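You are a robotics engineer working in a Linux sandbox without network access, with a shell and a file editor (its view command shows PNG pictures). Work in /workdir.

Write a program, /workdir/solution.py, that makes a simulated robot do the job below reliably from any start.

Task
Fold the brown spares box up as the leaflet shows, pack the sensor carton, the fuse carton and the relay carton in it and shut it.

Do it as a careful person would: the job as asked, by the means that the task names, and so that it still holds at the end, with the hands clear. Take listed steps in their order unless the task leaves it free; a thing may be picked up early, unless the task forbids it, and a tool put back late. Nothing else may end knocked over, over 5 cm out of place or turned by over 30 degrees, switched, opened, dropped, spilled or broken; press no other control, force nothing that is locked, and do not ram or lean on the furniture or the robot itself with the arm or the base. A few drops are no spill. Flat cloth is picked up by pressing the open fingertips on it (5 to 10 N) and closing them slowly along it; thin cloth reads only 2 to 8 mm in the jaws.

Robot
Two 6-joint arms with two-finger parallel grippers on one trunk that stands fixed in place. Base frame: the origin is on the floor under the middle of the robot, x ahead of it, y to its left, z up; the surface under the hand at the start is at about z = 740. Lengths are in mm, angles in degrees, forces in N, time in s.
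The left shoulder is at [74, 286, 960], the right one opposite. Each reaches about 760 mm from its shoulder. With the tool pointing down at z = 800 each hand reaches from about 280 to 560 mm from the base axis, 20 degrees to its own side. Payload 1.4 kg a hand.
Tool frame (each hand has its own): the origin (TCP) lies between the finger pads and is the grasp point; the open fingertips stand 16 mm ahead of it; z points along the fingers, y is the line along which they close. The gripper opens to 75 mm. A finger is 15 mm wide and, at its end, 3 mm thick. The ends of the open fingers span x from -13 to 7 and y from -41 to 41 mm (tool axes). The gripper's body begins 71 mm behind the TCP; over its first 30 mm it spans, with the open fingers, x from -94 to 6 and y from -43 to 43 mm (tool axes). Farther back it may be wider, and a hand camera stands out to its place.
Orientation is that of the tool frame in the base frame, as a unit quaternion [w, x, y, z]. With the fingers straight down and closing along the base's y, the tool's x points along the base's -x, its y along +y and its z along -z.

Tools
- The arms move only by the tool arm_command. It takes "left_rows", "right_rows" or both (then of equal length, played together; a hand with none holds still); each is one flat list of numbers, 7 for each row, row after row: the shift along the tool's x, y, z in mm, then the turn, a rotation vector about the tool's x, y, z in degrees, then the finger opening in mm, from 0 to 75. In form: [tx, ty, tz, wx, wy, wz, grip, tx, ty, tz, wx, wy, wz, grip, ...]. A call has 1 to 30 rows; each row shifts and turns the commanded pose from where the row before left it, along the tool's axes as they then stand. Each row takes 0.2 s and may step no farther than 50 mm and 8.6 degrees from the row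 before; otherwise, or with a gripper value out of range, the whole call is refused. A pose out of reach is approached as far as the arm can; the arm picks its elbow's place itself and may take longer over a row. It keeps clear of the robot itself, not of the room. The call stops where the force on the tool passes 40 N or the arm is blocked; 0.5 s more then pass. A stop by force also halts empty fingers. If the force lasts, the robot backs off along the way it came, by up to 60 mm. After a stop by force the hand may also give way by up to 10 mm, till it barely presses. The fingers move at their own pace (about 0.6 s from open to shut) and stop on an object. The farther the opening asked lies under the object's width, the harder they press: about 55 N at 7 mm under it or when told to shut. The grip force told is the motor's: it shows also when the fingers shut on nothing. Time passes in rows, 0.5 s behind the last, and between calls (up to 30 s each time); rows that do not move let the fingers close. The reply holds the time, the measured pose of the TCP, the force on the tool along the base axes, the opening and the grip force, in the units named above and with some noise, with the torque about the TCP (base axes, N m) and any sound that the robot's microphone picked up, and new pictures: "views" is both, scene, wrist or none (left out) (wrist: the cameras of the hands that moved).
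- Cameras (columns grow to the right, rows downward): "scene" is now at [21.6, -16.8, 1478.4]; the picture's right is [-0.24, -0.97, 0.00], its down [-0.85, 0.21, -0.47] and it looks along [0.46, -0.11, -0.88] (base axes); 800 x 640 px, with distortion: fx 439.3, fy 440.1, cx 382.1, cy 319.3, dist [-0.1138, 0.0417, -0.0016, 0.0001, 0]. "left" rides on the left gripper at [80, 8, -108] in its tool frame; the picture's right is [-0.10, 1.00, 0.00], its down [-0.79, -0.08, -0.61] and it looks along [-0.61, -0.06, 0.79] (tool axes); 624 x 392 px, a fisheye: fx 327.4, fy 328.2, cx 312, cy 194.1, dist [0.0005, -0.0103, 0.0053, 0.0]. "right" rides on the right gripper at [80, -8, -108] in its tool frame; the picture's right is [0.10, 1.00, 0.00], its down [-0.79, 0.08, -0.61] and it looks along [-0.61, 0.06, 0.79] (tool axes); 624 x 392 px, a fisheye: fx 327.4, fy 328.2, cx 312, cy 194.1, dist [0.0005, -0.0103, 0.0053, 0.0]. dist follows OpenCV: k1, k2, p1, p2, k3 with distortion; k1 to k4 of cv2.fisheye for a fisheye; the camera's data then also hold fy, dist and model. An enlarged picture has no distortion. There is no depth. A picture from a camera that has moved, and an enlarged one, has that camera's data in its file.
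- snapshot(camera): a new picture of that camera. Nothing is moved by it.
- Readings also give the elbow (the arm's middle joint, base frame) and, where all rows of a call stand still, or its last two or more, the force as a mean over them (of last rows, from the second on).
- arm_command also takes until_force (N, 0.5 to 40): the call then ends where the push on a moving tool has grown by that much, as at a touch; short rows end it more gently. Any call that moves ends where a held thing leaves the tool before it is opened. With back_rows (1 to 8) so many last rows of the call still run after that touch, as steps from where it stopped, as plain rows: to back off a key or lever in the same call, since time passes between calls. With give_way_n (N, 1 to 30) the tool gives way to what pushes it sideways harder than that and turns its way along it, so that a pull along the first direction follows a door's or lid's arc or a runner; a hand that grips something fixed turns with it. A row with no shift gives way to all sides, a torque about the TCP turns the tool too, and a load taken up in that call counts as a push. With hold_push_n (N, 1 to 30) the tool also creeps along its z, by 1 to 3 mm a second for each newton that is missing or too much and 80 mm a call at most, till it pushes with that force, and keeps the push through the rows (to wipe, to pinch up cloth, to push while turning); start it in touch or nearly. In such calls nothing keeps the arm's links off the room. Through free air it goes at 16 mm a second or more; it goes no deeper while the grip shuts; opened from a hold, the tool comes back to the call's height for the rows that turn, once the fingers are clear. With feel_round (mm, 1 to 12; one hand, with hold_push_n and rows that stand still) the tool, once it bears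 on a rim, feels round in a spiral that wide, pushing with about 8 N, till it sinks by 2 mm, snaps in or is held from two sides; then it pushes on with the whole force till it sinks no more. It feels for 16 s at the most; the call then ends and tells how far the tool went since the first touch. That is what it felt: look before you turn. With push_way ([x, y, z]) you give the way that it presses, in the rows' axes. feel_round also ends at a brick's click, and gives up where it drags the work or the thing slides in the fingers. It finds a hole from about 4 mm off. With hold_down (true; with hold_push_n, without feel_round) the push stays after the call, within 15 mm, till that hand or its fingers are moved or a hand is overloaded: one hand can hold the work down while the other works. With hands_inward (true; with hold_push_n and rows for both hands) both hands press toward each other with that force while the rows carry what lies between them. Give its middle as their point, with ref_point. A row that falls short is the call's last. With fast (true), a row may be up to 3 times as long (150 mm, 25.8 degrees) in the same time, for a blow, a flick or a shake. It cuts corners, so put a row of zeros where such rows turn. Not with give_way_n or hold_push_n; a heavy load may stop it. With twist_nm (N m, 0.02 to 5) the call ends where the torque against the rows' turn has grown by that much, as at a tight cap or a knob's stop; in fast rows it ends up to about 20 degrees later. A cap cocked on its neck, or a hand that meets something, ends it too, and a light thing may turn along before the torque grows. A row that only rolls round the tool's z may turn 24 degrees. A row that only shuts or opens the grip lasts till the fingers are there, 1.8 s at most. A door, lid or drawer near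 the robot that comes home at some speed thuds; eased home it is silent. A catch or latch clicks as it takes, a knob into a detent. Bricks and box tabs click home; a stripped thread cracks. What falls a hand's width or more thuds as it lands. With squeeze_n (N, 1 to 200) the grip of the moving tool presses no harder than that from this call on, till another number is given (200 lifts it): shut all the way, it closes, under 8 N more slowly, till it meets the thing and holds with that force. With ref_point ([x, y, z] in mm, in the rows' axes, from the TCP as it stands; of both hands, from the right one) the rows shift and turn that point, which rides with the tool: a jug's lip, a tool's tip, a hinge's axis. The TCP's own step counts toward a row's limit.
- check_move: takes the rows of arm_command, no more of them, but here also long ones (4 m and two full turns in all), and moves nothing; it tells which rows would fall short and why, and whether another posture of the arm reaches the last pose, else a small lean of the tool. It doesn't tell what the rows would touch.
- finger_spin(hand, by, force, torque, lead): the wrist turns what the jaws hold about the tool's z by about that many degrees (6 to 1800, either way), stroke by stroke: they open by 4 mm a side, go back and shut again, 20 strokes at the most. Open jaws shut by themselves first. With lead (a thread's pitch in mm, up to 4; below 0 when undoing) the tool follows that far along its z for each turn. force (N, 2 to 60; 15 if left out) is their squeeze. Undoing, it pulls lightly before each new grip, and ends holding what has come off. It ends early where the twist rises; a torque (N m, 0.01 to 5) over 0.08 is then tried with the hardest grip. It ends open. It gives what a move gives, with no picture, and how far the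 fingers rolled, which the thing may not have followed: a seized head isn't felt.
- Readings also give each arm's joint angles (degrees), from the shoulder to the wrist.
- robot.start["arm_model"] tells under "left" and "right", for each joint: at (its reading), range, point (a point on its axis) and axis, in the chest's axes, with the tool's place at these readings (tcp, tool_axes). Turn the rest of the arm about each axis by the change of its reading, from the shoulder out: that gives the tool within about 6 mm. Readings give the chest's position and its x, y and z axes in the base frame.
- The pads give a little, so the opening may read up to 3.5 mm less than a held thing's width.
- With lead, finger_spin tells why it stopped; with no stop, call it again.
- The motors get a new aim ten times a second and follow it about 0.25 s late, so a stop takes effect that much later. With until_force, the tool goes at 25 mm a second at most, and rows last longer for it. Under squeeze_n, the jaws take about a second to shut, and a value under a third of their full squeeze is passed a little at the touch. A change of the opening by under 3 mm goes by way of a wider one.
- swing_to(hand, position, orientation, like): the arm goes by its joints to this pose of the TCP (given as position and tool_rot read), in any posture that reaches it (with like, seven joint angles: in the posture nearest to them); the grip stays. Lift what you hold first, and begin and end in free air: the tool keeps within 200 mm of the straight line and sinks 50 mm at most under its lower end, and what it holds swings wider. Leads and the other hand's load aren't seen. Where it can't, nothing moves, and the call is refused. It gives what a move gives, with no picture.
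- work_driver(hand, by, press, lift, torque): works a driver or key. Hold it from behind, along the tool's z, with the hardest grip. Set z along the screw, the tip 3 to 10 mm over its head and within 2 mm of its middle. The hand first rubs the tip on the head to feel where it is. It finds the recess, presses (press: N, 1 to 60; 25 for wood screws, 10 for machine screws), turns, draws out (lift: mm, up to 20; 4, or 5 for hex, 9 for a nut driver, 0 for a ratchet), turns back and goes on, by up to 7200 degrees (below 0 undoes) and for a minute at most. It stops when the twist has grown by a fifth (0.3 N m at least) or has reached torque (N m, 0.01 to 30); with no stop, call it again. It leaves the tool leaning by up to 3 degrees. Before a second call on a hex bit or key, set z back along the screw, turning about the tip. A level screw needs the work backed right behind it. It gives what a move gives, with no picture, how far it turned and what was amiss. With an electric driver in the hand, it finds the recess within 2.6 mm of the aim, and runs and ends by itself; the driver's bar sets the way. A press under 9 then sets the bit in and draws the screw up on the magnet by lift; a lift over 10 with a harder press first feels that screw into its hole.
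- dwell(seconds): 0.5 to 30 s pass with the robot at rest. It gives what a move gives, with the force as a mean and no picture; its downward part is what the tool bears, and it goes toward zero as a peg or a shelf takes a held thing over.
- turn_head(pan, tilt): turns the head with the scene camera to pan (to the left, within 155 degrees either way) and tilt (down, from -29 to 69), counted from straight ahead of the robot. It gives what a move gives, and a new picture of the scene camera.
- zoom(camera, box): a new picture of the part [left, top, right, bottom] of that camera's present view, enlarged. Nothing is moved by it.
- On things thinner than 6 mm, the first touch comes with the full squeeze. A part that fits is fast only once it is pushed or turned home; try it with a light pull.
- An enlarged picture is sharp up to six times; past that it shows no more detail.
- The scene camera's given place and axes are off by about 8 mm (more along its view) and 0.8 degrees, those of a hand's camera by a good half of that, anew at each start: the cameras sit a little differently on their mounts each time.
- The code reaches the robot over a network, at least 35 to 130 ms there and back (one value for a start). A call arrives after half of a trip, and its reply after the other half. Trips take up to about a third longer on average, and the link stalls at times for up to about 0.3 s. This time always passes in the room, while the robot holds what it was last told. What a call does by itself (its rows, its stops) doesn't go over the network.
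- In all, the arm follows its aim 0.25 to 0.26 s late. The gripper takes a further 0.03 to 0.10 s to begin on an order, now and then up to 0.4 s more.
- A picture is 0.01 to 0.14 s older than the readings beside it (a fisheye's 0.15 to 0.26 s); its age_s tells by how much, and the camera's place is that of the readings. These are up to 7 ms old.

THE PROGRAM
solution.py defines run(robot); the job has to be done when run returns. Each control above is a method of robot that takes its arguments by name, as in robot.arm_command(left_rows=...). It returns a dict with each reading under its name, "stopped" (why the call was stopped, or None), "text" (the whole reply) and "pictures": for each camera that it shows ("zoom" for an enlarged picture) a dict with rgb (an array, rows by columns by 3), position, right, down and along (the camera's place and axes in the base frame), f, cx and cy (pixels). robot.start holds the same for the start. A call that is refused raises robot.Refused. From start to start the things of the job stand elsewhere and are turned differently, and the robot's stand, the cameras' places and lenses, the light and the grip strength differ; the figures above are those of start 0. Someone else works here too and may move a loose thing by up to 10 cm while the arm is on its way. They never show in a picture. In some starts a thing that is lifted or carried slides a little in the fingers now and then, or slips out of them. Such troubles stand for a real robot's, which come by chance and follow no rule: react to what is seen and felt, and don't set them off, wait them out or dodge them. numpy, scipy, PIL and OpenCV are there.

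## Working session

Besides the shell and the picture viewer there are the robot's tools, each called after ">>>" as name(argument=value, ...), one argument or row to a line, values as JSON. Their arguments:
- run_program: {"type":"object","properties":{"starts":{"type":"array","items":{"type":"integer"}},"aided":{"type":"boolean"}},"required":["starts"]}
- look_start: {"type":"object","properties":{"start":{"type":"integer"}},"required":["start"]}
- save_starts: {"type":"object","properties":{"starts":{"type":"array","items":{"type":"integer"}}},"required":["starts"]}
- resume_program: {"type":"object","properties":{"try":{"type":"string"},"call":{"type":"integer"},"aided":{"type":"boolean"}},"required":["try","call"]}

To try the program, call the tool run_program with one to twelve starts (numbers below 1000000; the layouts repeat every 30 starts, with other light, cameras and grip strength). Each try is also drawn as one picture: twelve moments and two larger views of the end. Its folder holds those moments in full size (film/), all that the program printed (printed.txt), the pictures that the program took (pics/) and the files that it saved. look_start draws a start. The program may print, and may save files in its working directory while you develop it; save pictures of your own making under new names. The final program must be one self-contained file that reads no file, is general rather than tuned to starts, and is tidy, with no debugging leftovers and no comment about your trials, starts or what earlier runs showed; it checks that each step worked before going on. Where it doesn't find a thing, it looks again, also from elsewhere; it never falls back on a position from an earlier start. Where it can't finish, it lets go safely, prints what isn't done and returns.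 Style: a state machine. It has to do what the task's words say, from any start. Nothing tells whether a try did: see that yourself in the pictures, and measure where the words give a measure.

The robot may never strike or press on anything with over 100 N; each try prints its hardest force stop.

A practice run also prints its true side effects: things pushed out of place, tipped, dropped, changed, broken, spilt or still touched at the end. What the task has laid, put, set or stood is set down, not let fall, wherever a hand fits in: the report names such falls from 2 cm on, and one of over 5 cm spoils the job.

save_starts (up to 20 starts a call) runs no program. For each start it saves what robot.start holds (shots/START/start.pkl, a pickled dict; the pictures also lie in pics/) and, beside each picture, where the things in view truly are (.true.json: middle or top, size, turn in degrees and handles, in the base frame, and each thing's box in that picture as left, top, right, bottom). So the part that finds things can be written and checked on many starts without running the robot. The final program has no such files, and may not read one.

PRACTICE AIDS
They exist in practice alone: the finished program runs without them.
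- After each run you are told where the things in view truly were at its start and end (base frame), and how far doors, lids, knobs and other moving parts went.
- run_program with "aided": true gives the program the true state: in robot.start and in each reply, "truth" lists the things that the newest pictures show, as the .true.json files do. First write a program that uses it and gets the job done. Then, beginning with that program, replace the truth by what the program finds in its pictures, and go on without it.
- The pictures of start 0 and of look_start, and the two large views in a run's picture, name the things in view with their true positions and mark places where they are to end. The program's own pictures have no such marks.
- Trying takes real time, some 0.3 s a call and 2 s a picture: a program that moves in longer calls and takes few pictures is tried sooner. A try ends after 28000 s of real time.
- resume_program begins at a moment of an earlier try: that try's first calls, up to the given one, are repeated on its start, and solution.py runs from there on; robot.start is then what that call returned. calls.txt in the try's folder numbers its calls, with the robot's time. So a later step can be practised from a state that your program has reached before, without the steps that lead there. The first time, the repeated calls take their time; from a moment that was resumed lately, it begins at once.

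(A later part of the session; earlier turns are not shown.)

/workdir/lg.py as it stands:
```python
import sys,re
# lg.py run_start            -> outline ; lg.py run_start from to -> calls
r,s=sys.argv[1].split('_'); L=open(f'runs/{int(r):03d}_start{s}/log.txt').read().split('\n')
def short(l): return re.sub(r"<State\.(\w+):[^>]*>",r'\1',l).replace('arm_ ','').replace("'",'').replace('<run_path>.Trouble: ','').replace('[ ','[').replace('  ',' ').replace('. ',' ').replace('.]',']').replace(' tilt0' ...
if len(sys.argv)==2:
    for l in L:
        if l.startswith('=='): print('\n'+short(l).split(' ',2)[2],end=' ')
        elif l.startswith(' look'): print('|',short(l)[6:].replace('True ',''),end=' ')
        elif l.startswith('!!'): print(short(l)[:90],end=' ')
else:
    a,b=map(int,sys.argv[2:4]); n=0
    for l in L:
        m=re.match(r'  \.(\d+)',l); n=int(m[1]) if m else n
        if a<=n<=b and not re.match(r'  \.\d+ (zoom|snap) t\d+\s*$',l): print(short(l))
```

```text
truly, parts that move: brown spares box left front ear turns from 90 (shut) to 0 (open) degrees: 0 at the start, -75.4 to 153.7 on the way, 89.5 at the end; brown spares box right front ear turns from 90 (shut) to 0 (open) degrees: 0 at the start, -75 to 155.7 on the way, 89.5 at the end; brown spares box front wall turns from 90 (shut) to 0 (open) degrees: -0 at the start, -0.1 to 91 on the way, 89.2 at the end; brown spares box right side turns from 90 (shut) to 0 (open) degrees: 0 at the start, -0.1 to 159.4 on the way, 91.6 at the end; brown spares box wall top turns from 90 (shut) to 0 (open) degrees: -0 at the start, -0 to 97.4 on the way, 86 at the end; brown spares box inner wall turns from 90 (shut) to 0 (open) degrees: 0 at the start, 0 to 109.3 on the way, 92.9 at the end; brown spares box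 left side turns from 90 (shut) to 0 (open) degrees: 0 at the start, -0.1 to 159.5 on the way, 89.3 at the end; brown spares box right back ear turns from 90 (shut) to 0 (open) degrees: 0 at the start, -75 to 156.5 on the way, 89.3 at the end
The box is folded, packed and shut.
creep BW 86.8>86.8 L 94.7>94.7 LF 84.6>84.6
DONE t756 {'clear': 2}

start 173: the program ran to its end; ended at 772 s after 238 calls; force stops 0; side effects: none; picture: runs/123_start173/film.png
truly, at the start (base frame, mm): brown spares box middle [462.0, -41.0, 741.0], turned -90.0 degrees; sensor carton middle [438.0, 192.0, 752.0], turned -120.0 degrees; brown spares box inside top [463.0, -41.0, 743.0], turned -90.0 degrees; fuse carton middle [521.0, -279.0, 750.0], turned 178.0 degrees; relay carton middle [432.0, -390.0, 753.0], turned 48.0 degrees; brown spares box inner wall middle [327.0, -42.0, 741.0], turned to 0.0 degrees (shut 90.0, open 0.0); brown spares box wall top middle [349.0, -42.0, 741.0], turned to -0.0 degrees (shut 90.0, open 0.0); brown spares box left front ear middle [370.0, 79.0, 741.0], turned to 0.0 degrees (shut 90.0, open 0.0); brown spares box front wall middle [371.0, -41.0, 741.0], turned to -0.0 degrees (shut 90.0, open 0.0); brown spares box right front ear middle [370.0, -162.0, 741.0], turned to 0.0 degrees (shut 90.0, open 0.0); brown spares box left side middle [461.0, 80.0, 741.0], turned to 0.0 degrees (shut 90.0, open 0.0); brown spares box right side middle [462.0, -162.0, 741.0], turned to 0.0 degrees (shut 90.0, open 0.0); brown spares box right back ear middle [552.0, -161.0, 741.0], turned to 0.0 degrees (shut 90.0, open 0.0); brown spares box left back ear middle [551.0, 79.0, 741.0], turned to 0.0 degrees (shut 90.0, open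 0.0); brown spares box back wall middle [552.0, -41.0, 741.0], turned to -0.0 degrees (shut 90.0, open 0.0); brown spares box right lid wing middle [641.0, -152.0, 741.0], turned to 0.0 degrees (shut 90.0, open 0.0)
truly, at the end (base frame, mm): brown spares box middle [373.0, -3.0, 741.0], turned -178.0 degrees; sensor carton middle [434.0, -6.0, 755.0], turned -178.0 degrees; brown spares box inside top [374.0, -4.0, 743.0], turned -178.0 degrees; fuse carton middle [371.0, -9.0, 753.0], turned 1.0 degrees; relay carton middle [314.0, -7.0, 756.0], turned 2.0 degrees; brown spares box wall top middle [371.0, 66.0, 780.0], turned to 85.5 degrees (shut 90.0, open 0.0); brown spares box front wall middle [370.0, 69.0, 761.0], turned to 89.2 degrees (shut 90.0, open 0.0); brown spares box back wall middle [377.0, -75.0, 761.0], turned to 86.9 degrees (shut 90.0, open 0.0); brown spares box inner wall middle [371.0, 62.0, 761.0], turned to 93.4 degrees (shut 90.0, open 0.0); brown spares box lid flap middle [371.0, 58.0, 759.0], turned to 84.0 degrees (shut 90.0, open 0.0); brown spares box right back ear middle [297.0, -74.0, 760.0], turned to 89.3 degrees (shut 90.0, open 0.0); brown spares box right front ear middle [293.0, 62.0, 760.0], turned to 89.5 degrees (shut 90.0, open 0.0); brown spares box left back ear middle [456.0, -68.0, 760.0], turned to 89.2 degrees (shut 90.0, open 0.0); brown spares box lid middle [374.0, -10.0, 777.0], turned to 95.4 degrees (shut 90.0, open 0.0); brown spares box right lid wing middle [279.0, -12.0, 763.0], turned to 98.6 degrees (shut 90.0, open 0.0); brown spares box right side middle [272.0, -7.0, 761.0], turned to 90.1 degrees (shut 90.0, open 0.0)
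truly, parts that move: brown spares box inner wall turns from 90 (shut) to 0 (open) degrees: 0 at the start, 0 to 108.6 on the way, 93.4 at the end; brown spares box wall top turns from 90 (shut) to 0 (open) degrees: -0 at the start, -0 to 98.1 on the way, 85.5 at the end; brown spares box left front ear turns from 90 (shut) to 0 (open) degrees: 0 at the start, -75.4 to 164.3 on the way, 89.4 at the end; brown spares box front wall turns from 90 (shut) to 0 (open) degrees: -0 at the start, -0.1 to 91 on the way, 89.2 at the end; brown spares box right front ear turns from 90 (shut) to 0 (open) degrees: 0 at the start, -71 to 151 on the way, 89.5 at the end; brown spares box left side turns from 90 (shut) to 0 (open) degrees: 0 at the start, -0.1 to 159.5 on the way, 89.5 at the end; brown spares box right side turns from 90 (shut) to 0 (open) degrees: 0 at the start, -0.1 to 158.3 on the way, 90.1 at the end; brown spares box right back ear turns from 90 (shut) to 0 (open) degrees: 0 at the start, -71 to 154.9 on the way, 89.3 at the end
The box is folded, packed and shut.
creep BW 86.9>86.9 L 95.4>95.4 LF 84.0>84.0
DONE t772 {'clear': 2, 'crease by edge': 2}

start 174: the program ran to its end; ended at 773 s after 236 calls; force stops 0; side effects: none; picture: runs/123_start174/film.png
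truly, at the start (base frame, mm): brown spares box middle [450.0, 46.0, 741.0], turned -85.0 degrees; sensor carton middle [472.0, 306.0, 752.0], turned -164.0 degrees; brown spares box inside top [452.0, 46.0, 743.0], turned -85.0 degrees; fuse carton middle [414.0, -258.0, 750.0], turned -25.0 degrees; relay carton middle [582.0, -165.0, 753.0], turned -21.0 degrees; brown spares box right front ear middle [369.0, -82.0, 741.0], turned to 0.0 degrees (shut 90.0, open 0.0); brown spares box right side middle [461.0, -74.0, 741.0], turned to 0.0 degrees (shut 90.0, open 0.0); brown spares box left front ear middle [348.0, 158.0, 741.0], turned to 0.0 degrees (shut 90.0, open 0.0); brown spares box wall top middle [337.0, 36.0, 741.0], turned to -0.0 degrees (shut 90.0, open 0.0); brown spares box inner wall middle [316.0, 35.0, 741.0], turned to 0.0 degrees (shut 90.0, open 0.0); brown spares box front wall middle [360.0, 38.0, 741.0], turned to -0.0 degrees (shut 90.0, open 0.0); brown spares box right back ear middle [550.0, -66.0, 741.0], turned to 0.0 degrees (shut 90.0, open 0.0); brown spares box left side middle [440.0, 167.0, 741.0], turned to 0.0 degrees (shut 90.0, open 0.0); brown spares box left back ear middle [529.0, 174.0, 741.0], turned to 0.0 degrees (shut 90.0, open 0.0); brown spares box back wall middle [541.0, 54.0, 741.0], turned to -0.0 degrees (shut 90.0, open 0.0); brown spares box right lid wing middle [638.0, -49.0, 741.0], turned to 0.0 degrees (shut 90.0, open 0.0)
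truly, at the end (base frame, mm): brown spares box middle [393.0, -14.0, 741.0], turned -176.0 degrees; sensor carton middle [453.0, -14.0, 755.0], turned -176.0 degrees; brown spares box inside top [393.0, -16.0, 743.0], turned -176.0 degrees; relay carton middle [334.0, -17.0, 756.0], turned -176.0 degrees; brown spares box wall top middle [389.0, 54.0, 780.0], turned to 85.3 degrees (shut 90.0, open 0.0); brown spares box front wall middle [388.0, 58.0, 761.0], turned to 89.2 degrees (shut 90.0, open 0.0); brown spares box inner wall middle [389.0, 51.0, 761.0], turned to 93.5 degrees (shut 90.0, open 0.0); brown spares box back wall middle [398.0, -86.0, 761.0], turned to 86.8 degrees (shut 90.0, open 0.0); brown spares box lid flap middle [389.0, 46.0, 763.0], turned to 85.3 degrees (shut 90.0, open 0.0); brown spares box right back ear middle [318.0, -88.0, 761.0], turned to 89.3 degrees (shut 90.0, open 0.0); brown spares box right front ear middle [310.0, 49.0, 761.0], turned to 89.5 degrees (shut 90.0, open 0.0); brown spares box left front ear middle [467.0, 60.0, 761.0], turned to 89.5 degrees (shut 90.0, open 0.0); brown spares box left back ear middle [478.0, -77.0, 761.0], turned to 89.3 degrees (shut 90.0, open 0.0); brown spares box lid middle [394.0, -21.0, 779.0], turned to 93.9 degrees (shut 90.0, open 0.0); brown spares box right lid wing middle [299.0, -25.0, 765.0], turned to 98.5 degrees (shut 90.0, open 0.0); brown spares box right side middle [292.0, -21.0, 761.0], turned to 89.1 degrees (shut 90.0, open 0.0)
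truly, parts that move: brown spares box right front ear turns from 90 (shut) to 0 (open) degrees: 0 at the start, -74.2 to 152.9 on the way, 89.5 at the end; brown spares box right side turns from 90 (shut) to 0 (open) degrees: 0 at the start, -0.1 to 159.2 on the way, 89.1 at the end; brown spares box left front ear turns from 90 (shut) to 0 (open) degrees: 0 at the start, -75.1 to 159.1 on the way, 89.5 at the end; brown spares box wall top turns from 90 (shut) to 0 (open) degrees: -0 at the start, -0 to 98 on the way, 85.3 at the end; brown spares box inner wall turns from 90 (shut) to 0 (open) degrees: 0 at the start, 0 to 109 on the way, 93.5 at the end; brown spares box front wall turns from 90 (shut) to 0 (open) degrees: -0 at the start, -0.1 to 90.9 on the way, 89.2 at the end; brown spares box right back ear turns from 90 (shut) to 0 (open) degrees: 0 at the start, -74.1 to 160.8 on the way, 89.3 at the end; brown spares box left side turns from 90 (shut) to 0 (open) degrees: 0 at the start, -0.1 to 159.5 on the way, 89.1 at the end
The box is folded, packed and shut.
creep BW 86.8>86.8 L 93.9>93.9 LF 85.3>85.3
DONE t773 {'clear': 3}

start 175: the program ran to its end; ended at 829 s after 256 calls; force stops 0; side effects: none; picture: runs/123_start175/film.png
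truly, at the start (base frame, mm): brown spares box middle [368.0, 140.0, 741.0], turned -128.0 degrees; sensor carton middle [451.0, 339.0, 752.0], turned -100.0 degrees; brown spares box inside top [370.0, 139.0, 743.0], turned -128.0 degrees; fuse carton middle [378.0, -231.0, 750.0], turned 107.0 degrees; relay carton middle [494.0, -189.0, 753.0], turned 19.0 degrees; brown spares box right back ear middle [365.0, -10.0, 741.0], turned to 0.0 degrees (shut 90.0, open 0.0); brown spares box front wall middle [297.0, 196.0, 741.0], turned to -0.0 degrees (shut 90.0, open 0.0); brown spares box wall top middle [279.0, 210.0, 741.0], turned to -0.0 degrees (shut 90.0, open 0.0); brown spares box right lid wing middle [440.0, -58.0, 741.0], turned to 0.0 degrees (shut 90.0, open 0.0); brown spares box inner wall middle [262.0, 224.0, 741.0], turned to 0.0 degrees (shut 90.0, open 0.0); brown spares box right side middle [294.0, 45.0, 741.0], turned to 0.0 degrees (shut 90.0, open 0.0); brown spares box left front ear middle [371.0, 292.0, 741.0], turned to 0.0 degrees (shut 90.0, open 0.0); brown spares box left side middle [443.0, 235.0, 741.0], turned to 0.0 degrees (shut 90.0, open 0.0); brown spares box right front ear middle [222.0, 102.0, 741.0], turned to 0.0 degrees (shut 90.0, open 0.0); brown spares box back wall middle [440.0, 84.0, 741.0], turned to -0.0 degrees (shut 90.0, open 0.0); brown spares box left back ear middle [513.0, 179.0, 741.0], turned to 0.0 degrees (shut 90.0, open 0.0)
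truly, at the end (base frame, mm): brown spares box middle [388.0, 1.0, 741.0], turned -178.0 degrees; sensor carton middle [448.0, -1.0, 755.0], turned -179.0 degrees; brown spares box inside top [388.0, -1.0, 743.0], turned -178.0 degrees; brown spares box wall top middle [386.0, 70.0, 780.0], turned to 85.1 degrees (shut 90.0, open 0.0); brown spares box back wall middle [391.0, -72.0, 761.0], turned to 86.8 degrees (shut 90.0, open 0.0); brown spares box front wall middle [386.0, 73.0, 761.0], turned to 89.2 degrees (shut 90.0, open 0.0); brown spares box inner wall middle [386.0, 66.0, 762.0], turned to 93.7 degrees (shut 90.0, open 0.0); brown spares box lid flap middle [386.0, 61.0, 762.0], turned to 85.2 degrees (shut 90.0, open 0.0); brown spares box right back ear middle [311.0, -70.0, 761.0], turned to 89.2 degrees (shut 90.0, open 0.0); brown spares box right front ear middle [308.0, 67.0, 761.0], turned to 89.5 degrees (shut 90.0, open 0.0); brown spares box left back ear middle [470.0, -65.0, 761.0], turned to 89.2 degrees (shut 90.0, open 0.0); brown spares box lid middle [388.0, -6.0, 778.0], turned to 94.1 degrees (shut 90.0, open 0.0); brown spares box right lid wing middle [293.0, -7.0, 764.0], turned to 96.9 degrees (shut 90.0, open 0.0); brown spares box right side middle [287.0, -2.0, 761.0], turned to 89.4 degrees (shut 90.0, open 0.0); brown spares box left lid wing middle [483.0, -1.0, 764.0], turned to 98.3 degrees (shut 90.0, open 0.0); brown spares box left side middle [490.0, 4.0, 761.0], turned to 89.1 degrees (shut 90.0, open 0.0)
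truly, parts that move: brown spares box right back ear turns from 90 (shut) to 0 (open) degrees: 0 at the start, -74 to 155.9 on the way, 89.2 at the end; brown spares box front wall turns from 90 (shut) to 0 (open) degrees: -0 at the start, -0.1 to 91.2 on the way, 89.2 at the end; brown spares box wall top turns from 90 (shut) to 0 (open) degrees: -0 at the start, -0 to 98.6 on the way, 85.1 at the end; brown spares box right lid wing turns from 90 (shut) to 0 (open) degrees: 0 at the start, 0 to 171.9 on the way, 96.9 at the end; brown spares box inner wall turns from 90 (shut) to 0 (open) degrees: 0 at the start, 0 to 107.8 on the way, 93.7 at the end; brown spares box right side turns from 90 (shut) to 0 (open) degrees: 0 at the start, -0.1 to 159.1 on the way, 89.4 at the end; brown spares box left front ear turns from 90 (shut) to 0 (open) degrees: 0 at the start, -75.6 to 158.8 on the way, 89.4 at the end; brown spares box left side turns from 90 (shut) to 0 (open) degrees: 0 at the start, 0 to 159.6 on the way, 89.1 at the end
The box is folded, packed and shut.
creep BW 86.8>86.8 L 94.1>94.1 LF 85.2>85.2
DONE t829 {'clear': 2, 'slide': 2, 'shut': 2}

start 176: the program ran to its end; ended at 785 s after 246 calls; force stops 0; side effects: none; picture: runs/123_start176/film.png
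truly, at the start (base frame, mm): brown spares box middle [447.0, 65.0, 741.0], turned -90.0 degrees; sensor carton middle [587.0, 365.0, 752.0], turned -167.0 degrees; brown spares box inside top [449.0, 65.0, 743.0], turned -90.0 degrees; fuse carton middle [517.0, -192.0, 750.0], turned 70.0 degrees; relay carton middle [412.0, -191.0, 753.0], turned -111.0 degrees; brown spares box right front ear middle [356.0, -56.0, 741.0], turned to 0.0 degrees (shut 90.0, open 0.0); brown spares box right side middle [447.0, -56.0, 741.0], turned to 0.0 degrees (shut 90.0, open 0.0); brown spares box inner wall middle [312.0, 64.0, 741.0], turned to 0.0 degrees (shut 90.0, open 0.0); brown spares box wall top middle [334.0, 64.0, 741.0], turned to -0.0 degrees (shut 90.0, open 0.0); brown spares box front wall middle [356.0, 64.0, 741.0], turned to -0.0 degrees (shut 90.0, open 0.0); brown spares box left front ear middle [355.0, 185.0, 741.0], turned to 0.0 degrees (shut 90.0, open 0.0); brown spares box right back ear middle [537.0, -56.0, 741.0], turned to 0.0 degrees (shut 90.0, open 0.0); brown spares box left side middle [447.0, 185.0, 741.0], turned to 0.0 degrees (shut 90.0, open 0.0); brown spares box back wall middle [538.0, 65.0, 741.0], turned to -0.0 degrees (shut 90.0, open 0.0); brown spares box left back ear middle [537.0, 185.0, 741.0], turned to 0.0 degrees (shut 90.0, open 0.0); brown spares box right lid wing middle [626.0, -46.0, 741.0], turned to 0.0 degrees (shut 90.0, open 0.0)
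truly, at the end (base frame, mm): brown spares box middle [386.0, -16.0, 741.0], turned -177.0 degrees; sensor carton middle [445.0, -10.0, 755.0], turned -176.0 degrees; brown spares box inside top [386.0, -18.0, 743.0], turned -177.0 degrees; relay carton middle [325.0, -22.0, 756.0], turned -177.0 degrees; brown spares box wall top middle [382.0, 52.0, 780.0], turned to 84.9 degrees (shut 90.0, open 0.0); brown spares box back wall middle [391.0, -89.0, 761.0], turned to 86.8 degrees (shut 90.0, open 0.0); brown spares box front wall middle [382.0, 56.0, 761.0], turned to 89.2 degrees (shut 90.0, open 0.0); brown spares box inner wall middle [382.0, 49.0, 762.0], turned to 94.0 degrees (shut 90.0, open 0.0); brown spares box lid flap middle [383.0, 44.0, 762.0], turned to 85.1 degrees (shut 90.0, open 0.0); brown spares box right back ear middle [310.0, -89.0, 761.0], turned to 89.2 degrees (shut 90.0, open 0.0); brown spares box right front ear middle [304.0, 48.0, 761.0], turned to 89.5 degrees (shut 90.0, open 0.0); brown spares box lid middle [387.0, -23.0, 778.0], turned to 94.2 degrees (shut 90.0, open 0.0); brown spares box right lid wing middle [291.0, -27.0, 764.0], turned to 95.2 degrees (shut 90.0, open 0.0); brown spares box right side middle [285.0, -22.0, 761.0], turned to 89.1 degrees (shut 90.0, open 0.0); brown spares box left lid wing middle [481.0, -15.0, 764.0], turned to 98.1 degrees (shut 90.0, open 0.0); brown spares box left side middle [488.0, -10.0, 761.0], turned to 89.4 degrees (shut 90.0, open 0.0)
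truly, parts that move: brown spares box right front ear turns from 90 (shut) to 0 (open) degrees: 0 at the start, -73.7 to 156.5 on the way, 89.5 at the end; brown spares box right side turns from 90 (shut) to 0 (open) degrees: 0 at the start, -0.1 to 159 on the way, 89.1 at the end; brown spares box inner wall turns from 90 (shut) to 0 (open) degrees: 0 at the start, 0 to 108.4 on the way, 94 at the end; brown spares box wall top turns from 90 (shut) to 0 (open) degrees: -0 at the start, -0 to 98.2 on the way, 84.9 at the end; brown spares box front wall turns from 90 (shut) to 0 (open) degrees: -0 at the start, -0.1 to 91.1 on the way, 89.2 at the end; brown spares box left front ear turns from 90 (shut) to 0 (open) degrees: 0 at the start, -27.9 to 157.1 on the way, 89.5 at the end; brown spares box right back ear turns from 90 (shut) to 0 (open) degrees: 0 at the start, -73.6 to 163.8 on the way, 89.2 at the end; brown spares box left side turns from 90 (shut) to 0 (open) degrees: 0 at the start, 0 to 146.4 on the way, 89.4 at the end
Trouble while making room for the work: the relay carton is not under the hand
The box is folded, packed and shut.
creep BW 86.8>86.8 L 94.2>94.2 LF 85.1>85.1
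DONE t785 {'clear': 3}

start 177: the program ran to its end; ended at 790 s after 242 calls; force stops 0; side effects: none; picture: runs/123_start177/film.png
truly, at the start (base frame, mm): brown spares box middle [336.0, 51.0, 741.0], turned -76.0 degrees; sensor carton middle [435.0, 256.0, 752.0], turned -15.0 degrees; brown spares box inside top [338.0, 52.0, 743.0], turned -76.0 degrees; fuse carton middle [317.0, -216.0, 750.0], turned 12.0 degrees; relay carton middle [465.0, -239.0, 753.0], turned -84.0 degrees; brown spares box left side middle [307.0, 168.0, 741.0], turned to 0.0 degrees (shut 90.0, open 0.0); brown spares box left front ear middle [218.0, 146.0, 741.0], turned to 0.0 degrees (shut 90.0, open 0.0); brown spares box left back ear middle [394.0, 190.0, 741.0], turned to 0.0 degrees (shut 90.0, open 0.0); brown spares box right front ear middle [276.0, -88.0, 741.0], turned to 0.0 degrees (shut 90.0, open 0.0); brown spares box front wall middle [248.0, 29.0, 741.0], turned to -0.0 degrees (shut 90.0, open 0.0); brown spares box right side middle [365.0, -66.0, 741.0], turned to 0.0 degrees (shut 90.0, open 0.0); brown spares box back wall middle [424.0, 73.0, 741.0], turned to -0.0 degrees (shut 90.0, open 0.0); brown spares box wall top middle [226.0, 24.0, 741.0], turned to -0.0 degrees (shut 90.0, open 0.0); brown spares box inner wall middle [205.0, 19.0, 741.0], turned to -0.0 degrees (shut 90.0, open 0.0); brown spares box right back ear middle [452.0, -44.0, 741.0], turned to 0.0 degrees (shut 90.0, open 0.0); brown spares box left lid wing middle [483.0, 202.0, 741.0], turned to 0.0 degrees (shut 90.0, open 0.0)
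truly, at the end (base frame, mm): brown spares box middle [391.0, -1.0, 741.0], turned -175.0 degrees; sensor carton middle [452.0, 2.0, 755.0], turned 5.0 degrees; brown spares box inside top [391.0, -3.0, 743.0], turned -175.0 degrees; relay carton middle [333.0, -3.0, 756.0], turned -176.0 degrees; brown spares box wall top middle [386.0, 67.0, 780.0], turned to 86.0 degrees (shut 90.0, open 0.0); brown spares box front wall middle [385.0, 70.0, 761.0], turned to 89.2 degrees (shut 90.0, open 0.0); brown spares box back wall middle [397.0, -74.0, 761.0], turned to 86.8 degrees (shut 90.0, open 0.0); brown spares box inner wall middle [386.0, 63.0, 761.0], turned to 92.9 degrees (shut 90.0, open 0.0); brown spares box lid flap middle [386.0, 59.0, 761.0], turned to 84.7 degrees (shut 90.0, open 0.0); brown spares box right back ear middle [318.0, -76.0, 760.0], turned to 89.3 degrees (shut 90.0, open 0.0); brown spares box left front ear middle [463.0, 73.0, 760.0], turned to 89.5 degrees (shut 90.0, open 0.0); brown spares box left back ear middle [476.0, -63.0, 760.0], turned to 89.3 degrees (shut 90.0, open 0.0); brown spares box lid middle [392.0, -8.0, 778.0], turned to 94.6 degrees (shut 90.0, open 0.0); brown spares box right lid wing middle [297.0, -14.0, 764.0], turned to 98.7 degrees (shut 90.0, open 0.0); brown spares box right side middle [290.0, -10.0, 761.0], turned to 90.9 degrees (shut 90.0, open 0.0); brown spares box left lid wing middle [486.0, 2.0, 764.0], turned to 97.8 degrees (shut 90.0, open 0.0)
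truly, parts that move: brown spares box left side turns from 90 (shut) to 0 (open) degrees: 0 at the start, 0 to 158.6 on the way, 91.1 at the end; brown spares box left front ear turns from 90 (shut) to 0 (open) degrees: 0 at the start, -72.2 to 161.5 on the way, 89.5 at the end; brown spares box left back ear turns from 90 (shut) to 0 (open) degrees: 0 at the start, -72.1 to 157.6 on the way, 89.3 at the end; brown spares box right front ear turns from 90 (shut) to 0 (open) degrees: 0 at the start, -74.3 to 154.8 on the way, 89.5 at the end; brown spares box front wall turns from 90 (shut) to 0 (open) degrees: -0 at the start, -0.1 to 91.1 on the way, 89.2 at the end; brown spares box right side turns from 90 (shut) to 0 (open) degrees: 0 at the start, -0.1 to 159.2 on the way, 90.9 at the end; brown spares box back wall turns from 90 (shut) to 0 (open) degrees: -0 at the start, -0.6 to 90.8 on the way, 86.8 at the end; brown spares box wall top turns from 90 (shut) to 0 (open) degrees: -0 at the start, -0 to 98.2 on the way, 86 at the end
The box is folded, packed and shut.
creep BW 86.8>86.8 L 94.6>94.6 LF 84.7>84.7
DONE t790 {'clear': 3}

start 178: the program ran to its end; ended at 802 s after 248 calls; force stops 1, the hardest at 40 N; side effects: none; picture: runs/123_start178/film.png
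truly, at the start (base frame, mm): brown spares box middle [374.0, 166.0, 741.0], turned -99.0 degrees; sensor carton middle [493.0, 371.0, 752.0], turned 65.0 degrees; brown spares box inside top [376.0, 166.0, 743.0], turned -99.0 degrees; fuse carton middle [532.0, -59.0, 750.0], turned -78.0 degrees; relay carton middle [409.0, -263.0, 753.0], turned -54.0 degrees; brown spares box right front ear middle [265.0, 62.0, 741.0], turned to 0.0 degrees (shut 90.0, open 0.0); brown spares box front wall middle [285.0, 180.0, 741.0], turned to -0.0 degrees (shut 90.0, open 0.0); brown spares box left front ear middle [303.0, 299.0, 741.0], turned to 0.0 degrees (shut 90.0, open 0.0); brown spares box wall top middle [262.0, 184.0, 741.0], turned to -0.0 degrees (shut 90.0, open 0.0); brown spares box right side middle [355.0, 47.0, 741.0], turned to 0.0 degrees (shut 90.0, open 0.0); brown spares box left side middle [393.0, 285.0, 741.0], turned to 0.0 degrees (shut 90.0, open 0.0); brown spares box inner wall middle [241.0, 187.0, 741.0], turned to -0.0 degrees (shut 90.0, open 0.0); brown spares box left back ear middle [482.0, 270.0, 741.0], turned to 0.0 degrees (shut 90.0, open 0.0); brown spares box back wall middle [464.0, 151.0, 741.0], turned to -0.0 degrees (shut 90.0, open 0.0); brown spares box right back ear middle [444.0, 33.0, 741.0], turned to 0.0 degrees (shut 90.0, open 0.0); brown spares box lid middle [548.0, 138.0, 741.0], turned to 0.0 degrees (shut 90.0, open 0.0)
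truly, at the end (base frame, mm): brown spares box middle [391.0, -24.0, 741.0], turned -178.0 degrees; sensor carton middle [454.0, -19.0, 755.0], turned 1.0 degrees; brown spares box inside top [391.0, -25.0, 743.0], turned -178.0 degrees; fuse carton middle [390.0, -21.0, 753.0], turned -179.0 degrees; relay carton middle [332.0, -23.0, 756.0], turned -177.0 degrees; brown spares box wall top middle [389.0, 45.0, 780.0], turned to 85.1 degrees (shut 90.0, open 0.0); brown spares box back wall middle [394.0, -96.0, 761.0], turned to 86.7 degrees (shut 90.0, open 0.0); brown spares box front wall middle [389.0, 48.0, 761.0], turned to 89.2 degrees (shut 90.0, open 0.0); brown spares box inner wall middle [389.0, 41.0, 762.0], turned to 93.8 degrees (shut 90.0, open 0.0); brown spares box lid flap middle [389.0, 37.0, 764.0], turned to 85.7 degrees (shut 90.0, open 0.0); brown spares box right back ear middle [314.0, -95.0, 761.0], turned to 89.3 degrees (shut 90.0, open 0.0); brown spares box right front ear middle [310.0, 42.0, 761.0], turned to 89.5 degrees (shut 90.0, open 0.0); brown spares box left back ear middle [474.0, -89.0, 761.0], turned to 89.3 degrees (shut 90.0, open 0.0); brown spares box lid middle [392.0, -31.0, 779.0], turned to 93.5 degrees (shut 90.0, open 0.0); brown spares box right lid wing middle [297.0, -32.0, 765.0], turned to 98.2 degrees (shut 90.0, open 0.0); brown spares box right side middle [290.0, -27.0, 761.0], turned to 89.0 degrees (shut 90.0, open 0.0)
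truly, parts that move: brown spares box right front ear turns from 90 (shut) to 0 (open) degrees: 0 at the start, -74.2 to 158.5 on the way, 89.5 at the end; brown spares box front wall turns from 90 (shut) to 0 (open) degrees: -0 at the start, -0 to 91.2 on the way, 89.2 at the end; brown spares box left front ear turns from 90 (shut) to 0 (open) degrees: 0 at the start, -71.9 to 159.9 on the way, 89.4 at the end; brown spares box wall top turns from 90 (shut) to 0 (open) degrees: -0 at the start, -0 to 90.8 on the way, 85.1 at the end; brown spares box right side turns from 90 (shut) to 0 (open) degrees: 0 at the start, -0.1 to 159.2 on the way, 89 at the end; brown spares box left side turns from 90 (shut) to 0 (open) degrees: 0 at the start, -0.1 to 158.5 on the way, 89 at the end; brown spares box inner wall turns from 90 (shut) to 0 (open) degrees: -0 at the start, -0 to 109 on the way, 93.8 at the end; brown spares box left back ear turns from 90 (shut) to 0 (open) degrees: 0 at the start, -71.8 to 161.1 on the way, 89.3 at the end
The box is folded, packed and shut.
creep BW 86.7>86.7 L 93.5>93.5 LF 85.7>85.7
DONE t802 {'clear': 2, 'crease by edge': 2}

start 179: the program ran to its end; ended at 1237 s after 383 calls; force stops 0; side effects: none; picture: runs/123_start179/film.png
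truly, at the start (base frame, mm): brown spares box middle [464.0, -144.0, 741.0], turned 94.0 degrees; sensor carton middle [406.0, 298.0, 752.0], turned -38.0 degrees; brown spares box inside top [462.0, -144.0, 743.0], turned 94.0 degrees; fuse carton middle [568.0, -375.0, 750.0], turned -152.0 degrees; relay carton middle [366.0, -336.0, 753.0], turned -66.0 degrees; brown spares box right lid wing middle [277.0, -47.0, 741.0], turned to 0.0 degrees (shut 90.0, open 0.0); brown spares box left back ear middle [384.0, -271.0, 741.0], turned to 0.0 degrees (shut 90.0, open 0.0); brown spares box left lid wing middle [294.0, -269.0, 741.0], turned to 0.0 degrees (shut 90.0, open 0.0); brown spares box right back ear middle [365.0, -31.0, 741.0], turned to 0.0 degrees (shut 90.0, open 0.0); brown spares box left side middle [473.0, -265.0, 741.0], turned to 0.0 degrees (shut 90.0, open 0.0); brown spares box lid middle [288.0, -158.0, 741.0], turned to -0.0 degrees (shut 90.0, open 0.0); brown spares box lid flap middle [207.0, -164.0, 741.0], turned to -0.0 degrees (shut 90.0, open 0.0); brown spares box back wall middle [374.0, -151.0, 741.0], turned to -0.0 degrees (shut 90.0, open 0.0); brown spares box right side middle [455.0, -24.0, 741.0], turned to 0.0 degrees (shut 90.0, open 0.0); brown spares box left front ear middle [565.0, -257.0, 741.0], turned to 0.0 degrees (shut 90.0, open 0.0); brown spares box front wall middle [555.0, -137.0, 741.0], turned to -0.0 degrees (shut 90.0, open 0.0)
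truly, at the end (base frame, mm): brown spares box middle [389.0, 35.0, 741.0], turned 179.0 degrees; sensor carton middle [447.0, 23.0, 755.0], turned 178.0 degrees; brown spares box inside top [389.0, 33.0, 743.0], turned 179.0 degrees; fuse carton middle [387.0, 32.0, 753.0], turned 177.0 degrees; relay carton middle [329.0, 27.0, 756.0], turned 180.0 degrees; brown spares box lid flap middle [387.0, -48.0, 904.0], turned to 88.1 degrees (shut 90.0, open 0.0); brown spares box wall top middle [391.0, 103.0, 780.0], turned to 80.1 degrees (shut 90.0, open 0.0); brown spares box lid middle [387.0, -62.0, 837.0], turned to 39.3 degrees (shut 90.0, open 0.0); brown spares box inner wall middle [391.0, 100.0, 762.0], turned to 98.6 degrees (shut 90.0, open 0.0); brown spares box front wall middle [391.0, 107.0, 761.0], turned to 89.3 degrees (shut 90.0, open 0.0); brown spares box right lid wing middle [293.0, -46.0, 840.0], turned to 99.0 degrees (shut 90.0, open 0.0); brown spares box right front ear middle [312.0, 105.0, 761.0], turned to 89.5 degrees (shut 90.0, open 0.0); brown spares box left lid wing middle [482.0, -50.0, 840.0], turned to 99.3 degrees (shut 90.0, open 0.0); brown spares box right side middle [287.0, 37.0, 761.0], turned to 88.4 degrees (shut 90.0, open 0.0); brown spares box left side middle [491.0, 33.0, 761.0], turned to 88.4 degrees (shut 90.0, open 0.0); brown spares box back wall middle [387.0, -49.0, 756.0], turned to 49.9 degrees (shut 90.0, open 0.0)
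truly, parts that move: brown spares box right lid wing turns from 90 (shut) to 0 (open) degrees: 0 at the start, 0 to 171.1 on the way, 99 at the end; brown spares box left back ear turns from 90 (shut) to 0 (open) degrees: 0 at the start, -73.6 to 157.2 on the way, 87.4 at the end; brown spares box left lid wing turns from 90 (shut) to 0 (open) degrees: 0 at the start, 0 to 171 on the way, 99.3 at the end; brown spares box right back ear turns from 90 (shut) to 0 (open) degrees: 0 at the start, -74.1 to 162.1 on the way, 91.7 at the end; brown spares box left side turns from 90 (shut) to 0 (open) degrees: 0 at the start, -0.1 to 159 on the way, 88.4 at the end; brown spares box lid turns from 90 (shut) to 0 (open) degrees: -0 at the start, -0.6 to 69.4 on the way, 39.3 at the end; brown spares box lid flap turns from 90 (shut) to 0 (open) degrees: -0 at the start, -0 to 148.4 on the way, 88.1 at the end; brown spares box back wall turns from 90 (shut) to 0 (open) degrees: -0 at the start, -0.6 to 90.8 on the way, 49.9 at the end
Not done: shutting the lid
SHUT t1237 {'clear': 2, 'slide': 3, '(carry, <State.SHUT: shutting the lid>)': 10, 'shut': 9}

start 195: the program ran to its end; ended at 806 s after 251 calls; force stops 0; side effects: none; picture: runs/123_start195/film.png
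truly, at the start (base frame, mm): brown spares box middle [402.0, -108.0, 741.0], turned -97.0 degrees; sensor carton middle [477.0, 306.0, 752.0], turned 137.0 degrees; brown spares box inside top [403.0, -108.0, 743.0], turned -97.0 degrees; fuse carton middle [332.0, -350.0, 750.0], turned 82.0 degrees; relay carton middle [401.0, -439.0, 753.0], turned 15.0 degrees; brown spares box right front ear middle [296.0, -216.0, 741.0], turned to 0.0 degrees (shut 90.0, open 0.0); brown spares box left front ear middle [325.0, 23.0, 741.0], turned to 0.0 degrees (shut 90.0, open 0.0); brown spares box right side middle [387.0, -227.0, 741.0], turned to 0.0 degrees (shut 90.0, open 0.0); brown spares box front wall middle [312.0, -97.0, 741.0], turned to -0.0 degrees (shut 90.0, open 0.0); brown spares box wall top middle [289.0, -94.0, 741.0], turned to -0.0 degrees (shut 90.0, open 0.0); brown spares box left side middle [416.0, 12.0, 741.0], turned to 0.0 degrees (shut 90.0, open 0.0); brown spares box inner wall middle [268.0, -91.0, 741.0], turned to 0.0 degrees (shut 90.0, open 0.0); brown spares box right back ear middle [477.0, -238.0, 741.0], turned to 0.0 degrees (shut 90.0, open 0.0); brown spares box back wall middle [492.0, -118.0, 741.0], turned to -0.0 degrees (shut 90.0, open 0.0); brown spares box left back ear middle [506.0, 1.0, 741.0], turned to 0.0 degrees (shut 90.0, open 0.0); brown spares box right lid wing middle [566.0, -239.0, 741.0], turned to 0.0 degrees (shut 90.0, open 0.0)
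truly, at the end (base frame, mm): brown spares box middle [398.0, -11.0, 741.0], turned -176.0 degrees; sensor carton middle [455.0, -9.0, 755.0], turned 5.0 degrees; brown spares box inside top [399.0, -12.0, 743.0], turned -176.0 degrees; fuse carton middle [397.0, -9.0, 753.0], turned 4.0 degrees; brown spares box wall top middle [394.0, 58.0, 780.0], turned to 84.6 degrees (shut 90.0, open 0.0); brown spares box front wall middle [394.0, 61.0, 761.0], turned to 89.2 degrees (shut 90.0, open 0.0); brown spares box inner wall middle [394.0, 54.0, 762.0], turned to 94.3 degrees (shut 90.0, open 0.0); brown spares box lid flap middle [394.0, 50.0, 763.0], turned to 85.2 degrees (shut 90.0, open 0.0); brown spares box back wall middle [403.0, -83.0, 761.0], turned to 86.8 degrees (shut 90.0, open 0.0); brown spares box right back ear middle [324.0, -84.0, 760.0], turned to 89.3 degrees (shut 90.0, open 0.0); brown spares box left front ear middle [472.0, 63.0, 761.0], turned to 89.5 degrees (shut 90.0, open 0.0); brown spares box lid middle [399.0, -18.0, 778.0], turned to 94.1 degrees (shut 90.0, open 0.0); brown spares box left back ear middle [483.0, -74.0, 761.0], turned to 89.2 degrees (shut 90.0, open 0.0); brown spares box right lid wing middle [304.0, -22.0, 765.0], turned to 98.9 degrees (shut 90.0, open 0.0); brown spares box right side middle [298.0, -17.0, 761.0], turned to 91.7 degrees (shut 90.0, open 0.0); brown spares box left lid wing middle [494.0, -9.0, 764.0], turned to 97.2 degrees (shut 90.0, open 0.0)
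truly, parts that move: brown spares box right front ear turns from 90 (shut) to 0 (open) degrees: 0 at the start, -73.9 to 158.1 on the way, 89.5 at the end; brown spares box left front ear turns from 90 (shut) to 0 (open) degrees: 0 at the start, -71.9 to 161.6 on the way, 89.5 at the end; brown spares box right side turns from 90 (shut) to 0 (open) degrees: 0 at the start, -0.1 to 159.1 on the way, 91.7 at the end; brown spares box front wall turns from 90 (shut) to 0 (open) degrees: -0 at the start, -0 to 90.9 on the way, 89.2 at the end; brown spares box wall top turns from 90 (shut) to 0 (open) degrees: -0 at the start, -0 to 98.2 on the way, 84.6 at the end; brown spares box left side turns from 90 (shut) to 0 (open) degrees: 0 at the start, -0.1 to 158.5 on the way, 89.1 at the end; brown spares box inner wall turns from 90 (shut) to 0 (open) degrees: 0 at the start, 0 to 108.2 on the way, 94.3 at the end; brown spares box right back ear turns from 90 (shut) to 0 (open) degrees: 0 at the start, -73.9 to 155.5 on the way, 89.3 at the end
The box is folded, packed and shut.
creep BW 86.8>86.8 L 94.1>94.1 LF 85.2>85.2
DONE t805 {'clear': 2, 'crease by edge': 2}

start 182: the program ran to its end; ended at 796 s after 248 calls; force stops 1, the hardest at 40 N; side effects: none; picture: runs/123_start182/film.png
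truly, at the start (base frame, mm): brown spares box middle [403.0, -2.0, 741.0], turned 2.0 degrees; sensor carton middle [341.0, 378.0, 752.0], turned -14.0 degrees; brown spares box inside top [403.0, 0.0, 743.0], turned 2.0 degrees; fuse carton middle [317.0, -222.0, 750.0], turned 34.0 degrees; relay carton middle [570.0, -187.0, 753.0], turned -65.0 degrees; brown spares box lid middle [398.0, 174.0, 741.0], turned to 0.0 degrees (shut 90.0, open 0.0); brown spares box left lid wing middle [287.0, 173.0, 741.0], turned to 0.0 degrees (shut 90.0, open 0.0); brown spares box lid flap middle [395.0, 255.0, 741.0], turned to 0.0 degrees (shut 90.0, open 0.0); brown spares box back wall middle [400.0, 89.0, 741.0], turned to -0.0 degrees (shut 90.0, open 0.0); brown spares box left back ear middle [280.0, 84.0, 741.0], turned to 0.0 degrees (shut 90.0, open 0.0); brown spares box right lid wing middle [509.0, 180.0, 741.0], turned to 0.0 degrees (shut 90.0, open 0.0); brown spares box left front ear middle [286.0, -97.0, 741.0], turned to 0.0 degrees (shut 90.0, open 0.0); brown spares box right back ear middle [521.0, 92.0, 741.0], turned to 0.0 degrees (shut 90.0, open 0.0); brown spares box inner wall middle [407.0, -137.0, 741.0], turned to 0.0 degrees (shut 90.0, open 0.0); brown spares box wall top middle [407.0, -115.0, 741.0], turned to -0.0 degrees (shut 90.0, open 0.0); brown spares box front wall middle [406.0, -93.0, 741.0], turned to -0.0 degrees (shut 90.0, open 0.0)
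truly, at the end (base frame, mm): brown spares box middle [377.0, -23.0, 741.0], turned -177.0 degrees; sensor carton middle [437.0, -23.0, 755.0], turned -176.0 degrees; brown spares box inside top [377.0, -25.0, 743.0], turned -177.0 degrees; brown spares box wall top middle [373.0, 45.0, 780.0], turned to 86.0 degrees (shut 90.0, open 0.0); brown spares box back wall middle [382.0, -96.0, 761.0], turned to 86.9 degrees (shut 90.0, open 0.0); brown spares box front wall middle [373.0, 49.0, 761.0], turned to 89.2 degrees (shut 90.0, open 0.0); brown spares box inner wall middle [374.0, 42.0, 761.0], turned to 92.9 degrees (shut 90.0, open 0.0); brown spares box right back ear middle [301.0, -96.0, 761.0], turned to 89.4 degrees (shut 90.0, open 0.0); brown spares box lid flap middle [374.0, 37.0, 761.0], turned to 84.5 degrees (shut 90.0, open 0.0); brown spares box right front ear middle [295.0, 41.0, 761.0], turned to 89.5 degrees (shut 90.0, open 0.0); brown spares box lid middle [378.0, -30.0, 777.0], turned to 94.8 degrees (shut 90.0, open 0.0); brown spares box right lid wing middle [283.0, -34.0, 763.0], turned to 98.3 degrees (shut 90.0, open 0.0); brown spares box right side middle [276.0, -29.0, 761.0], turned to 89.3 degrees (shut 90.0, open 0.0); brown spares box left lid wing middle [472.0, -22.0, 763.0], turned to 98.0 degrees (shut 90.0, open 0.0); brown spares box left side middle [479.0, -17.0, 761.0], turned to 89.3 degrees (shut 90.0, open 0.0); leaflet middle [689.0, 395.0, 873.0], turned -94.0 degrees
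truly, parts that move: brown spares box lid turns from 90 (shut) to 0 (open) degrees: 0 at the start, -0.6 to 94.8 on the way, 94.8 at the end; brown spares box left lid wing turns from 90 (shut) to 0 (open) degrees: 0 at the start, 0 to 172 on the way, 98 at the end; brown spares box lid flap turns from 90 (shut) to 0 (open) degrees: 0 at the start, 0 to 113.3 on the way, 84.5 at the end; brown spares box back wall turns from 90 (shut) to 0 (open) degrees: -0 at the start, -0.6 to 90.8 on the way, 86.9 at the end; brown spares box left back ear turns from 90 (shut) to 0 (open) degrees: 0 at the start, -74.6 to 159.3 on the way, 89.4 at the end; brown spares box right lid wing turns from 90 (shut) to 0 (open) degrees: 0 at the start, 0 to 172 on the way, 98.3 at the end; brown spares box left front ear turns from 90 (shut) to 0 (open) degrees: 0 at the start, -74.7 to 156.8 on the way, 89.5 at the end; brown spares box right back ear turns from 90 (shut) to 0 (open) degrees: 0 at the start, -70.8 to 164.2 on the way, 89.4 at the end
The box is folded, packed and shut.
creep BW 86.9>86.9 L 94.8>94.8 LF 84.5>84.5
DONE t796 {'clear': 2, 'slide': 2, 'crease by edge': 2}
```

```bash
cd /workdir; mkdir -p bak123 && cp p?.py bak123/; python lg.py 123_179 | sed -n '/^roll/,$p' | grep -v "^(wing\|^(overf\|^(pack" | cut -c1-150; grep " cal" runs/123_start179/log.txt | tail -1
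```

```text
roll 0 t325 ck94 | 0.98 [416 -3 -4] [8 2 0] FW=88/89 WT=0/84 IW=33/95 
(carry, CREASE_BACK) 0 t364 ck108 | 0.98 [364  3 -0] [8 2 -0] BW=-0/-0 
(ear, 1, 1) 0 t375 ck111 | 0.98 [364  3 -0] [8 3 -0] BW=-0/-0 RBE=93/93 
crease back 0 t394 ck117 | 0.98 [339 -4  0] [8 2 0] BW=14/15 
(carry, FOLD_FLAP) 0 t505 ck156 | 0.98 [390 107 -90] [8 3 -0] BW=13/14 
flap 0 t521 ck159 | 0.98 [390 104 -90] [8 3 0] BW=13/14 LF=46/46 
overfold flap 0 t546 ck167 | 0.98 [390 105 -90] [8 3 -0] BW=13/13 LF=61/63 
raise lid 0 t563 ck176 | 0.98 [390 104 -90] [9 3 -0] BW=42/45 L=7/4 
(carry, PACK) 0 t587 ck183 | 0.98 [386  2 -2] [8 2 0] BW=42/44 
(carry, SHUT) 0 t689 ck218 | 0.99 [390 -24 -87] [9 2 -0] BW=40/43 
shut 0 t708 ck221 | 0.87 [391 24 -88] [9 4 0] BW=8/50 L=84/38 LF=79/82 
(carry, SHUT) 1 t754 ck233 | 0.87 [393 -14 -89] [9 2 0] BW=5/49 
shut 1 t770 ck238 | 0.97 [396 59 -90] [8 3 0] BW=44/50 L=46/39 LF=86/85 
(carry, SHUT) 2 t812 ck250 | 0.97 [394 -14 -90] [8 2 0] BW=43/49 
shut 2 t830 ck255 | 0.92 [394 66 -90] [8 0 0] BW=56/50 L=34/39 LF=74/85 
(carry, SHUT) 3 t873 ck268 | 0.97 [393 -14 -90] [8 2 0] BW=52/49 
shut 3 t890 ck275 | 0.95 [395 54 -90] [9 3 0] BW=34/50 L=58/39 LF=83/87 
(carry, SHUT) 4 t933 ck287 | 0.94 [394 -16 -90] [8 4 0] BW=32/50 
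shut 4 t950 ck292 | 0.98 [398 36 -92] [9 3 -0] BW=44/50 L=46/39 LF=83/88 
(carry, SHUT) 5 t992 ck304 | 0.98 [394 -14 -90] [8 2 0] BW=42/49 
shut 5 t1009 ck309 | 0.90 [398 46 -91] [8 4 0] BW=10/50 L=83/39 LF=85/88 
(carry, SHUT) 6 t1054 ck322 | 0.87 [394 -14 -90] [9 2 0] BW=8/49 
shut 6 t1071 ck329 | 0.89 [397 33 -91] [9 3 0] BW=7/50 L=86/39 LF=84/88 
(carry, SHUT) 7 t1116 ck342 | 0.87 [394 -14 -90] [8 2 0] BW=6/50 
shut 7 t1133 ck349 | 0.94 [396 35 -91] [9 3 0] BW=32/50 L=60/39 LF=89/88 
(carry, SHUT) 8 t1175 ck361 | 0.93 [394 -16 -90] [9 3 -0] BW=31/49 
shut 8 t1192 ck366 | 0.93 [398 38 -91] [9 3 0] BW=28/50 L=65/39 LF=68/88 
(carry, SHUT) 9 t1237 ck379 
 cal 2 (array([-0.7, -0.2,  0. ,  2.3,  0.6,  2.1]), array([15.6,  3.1, -2.7])) (array([ 0.2, -0.7, -0.5, -1.3,  1.1,  2.3]), array([-3.6, -3.1, -6.2]))
```

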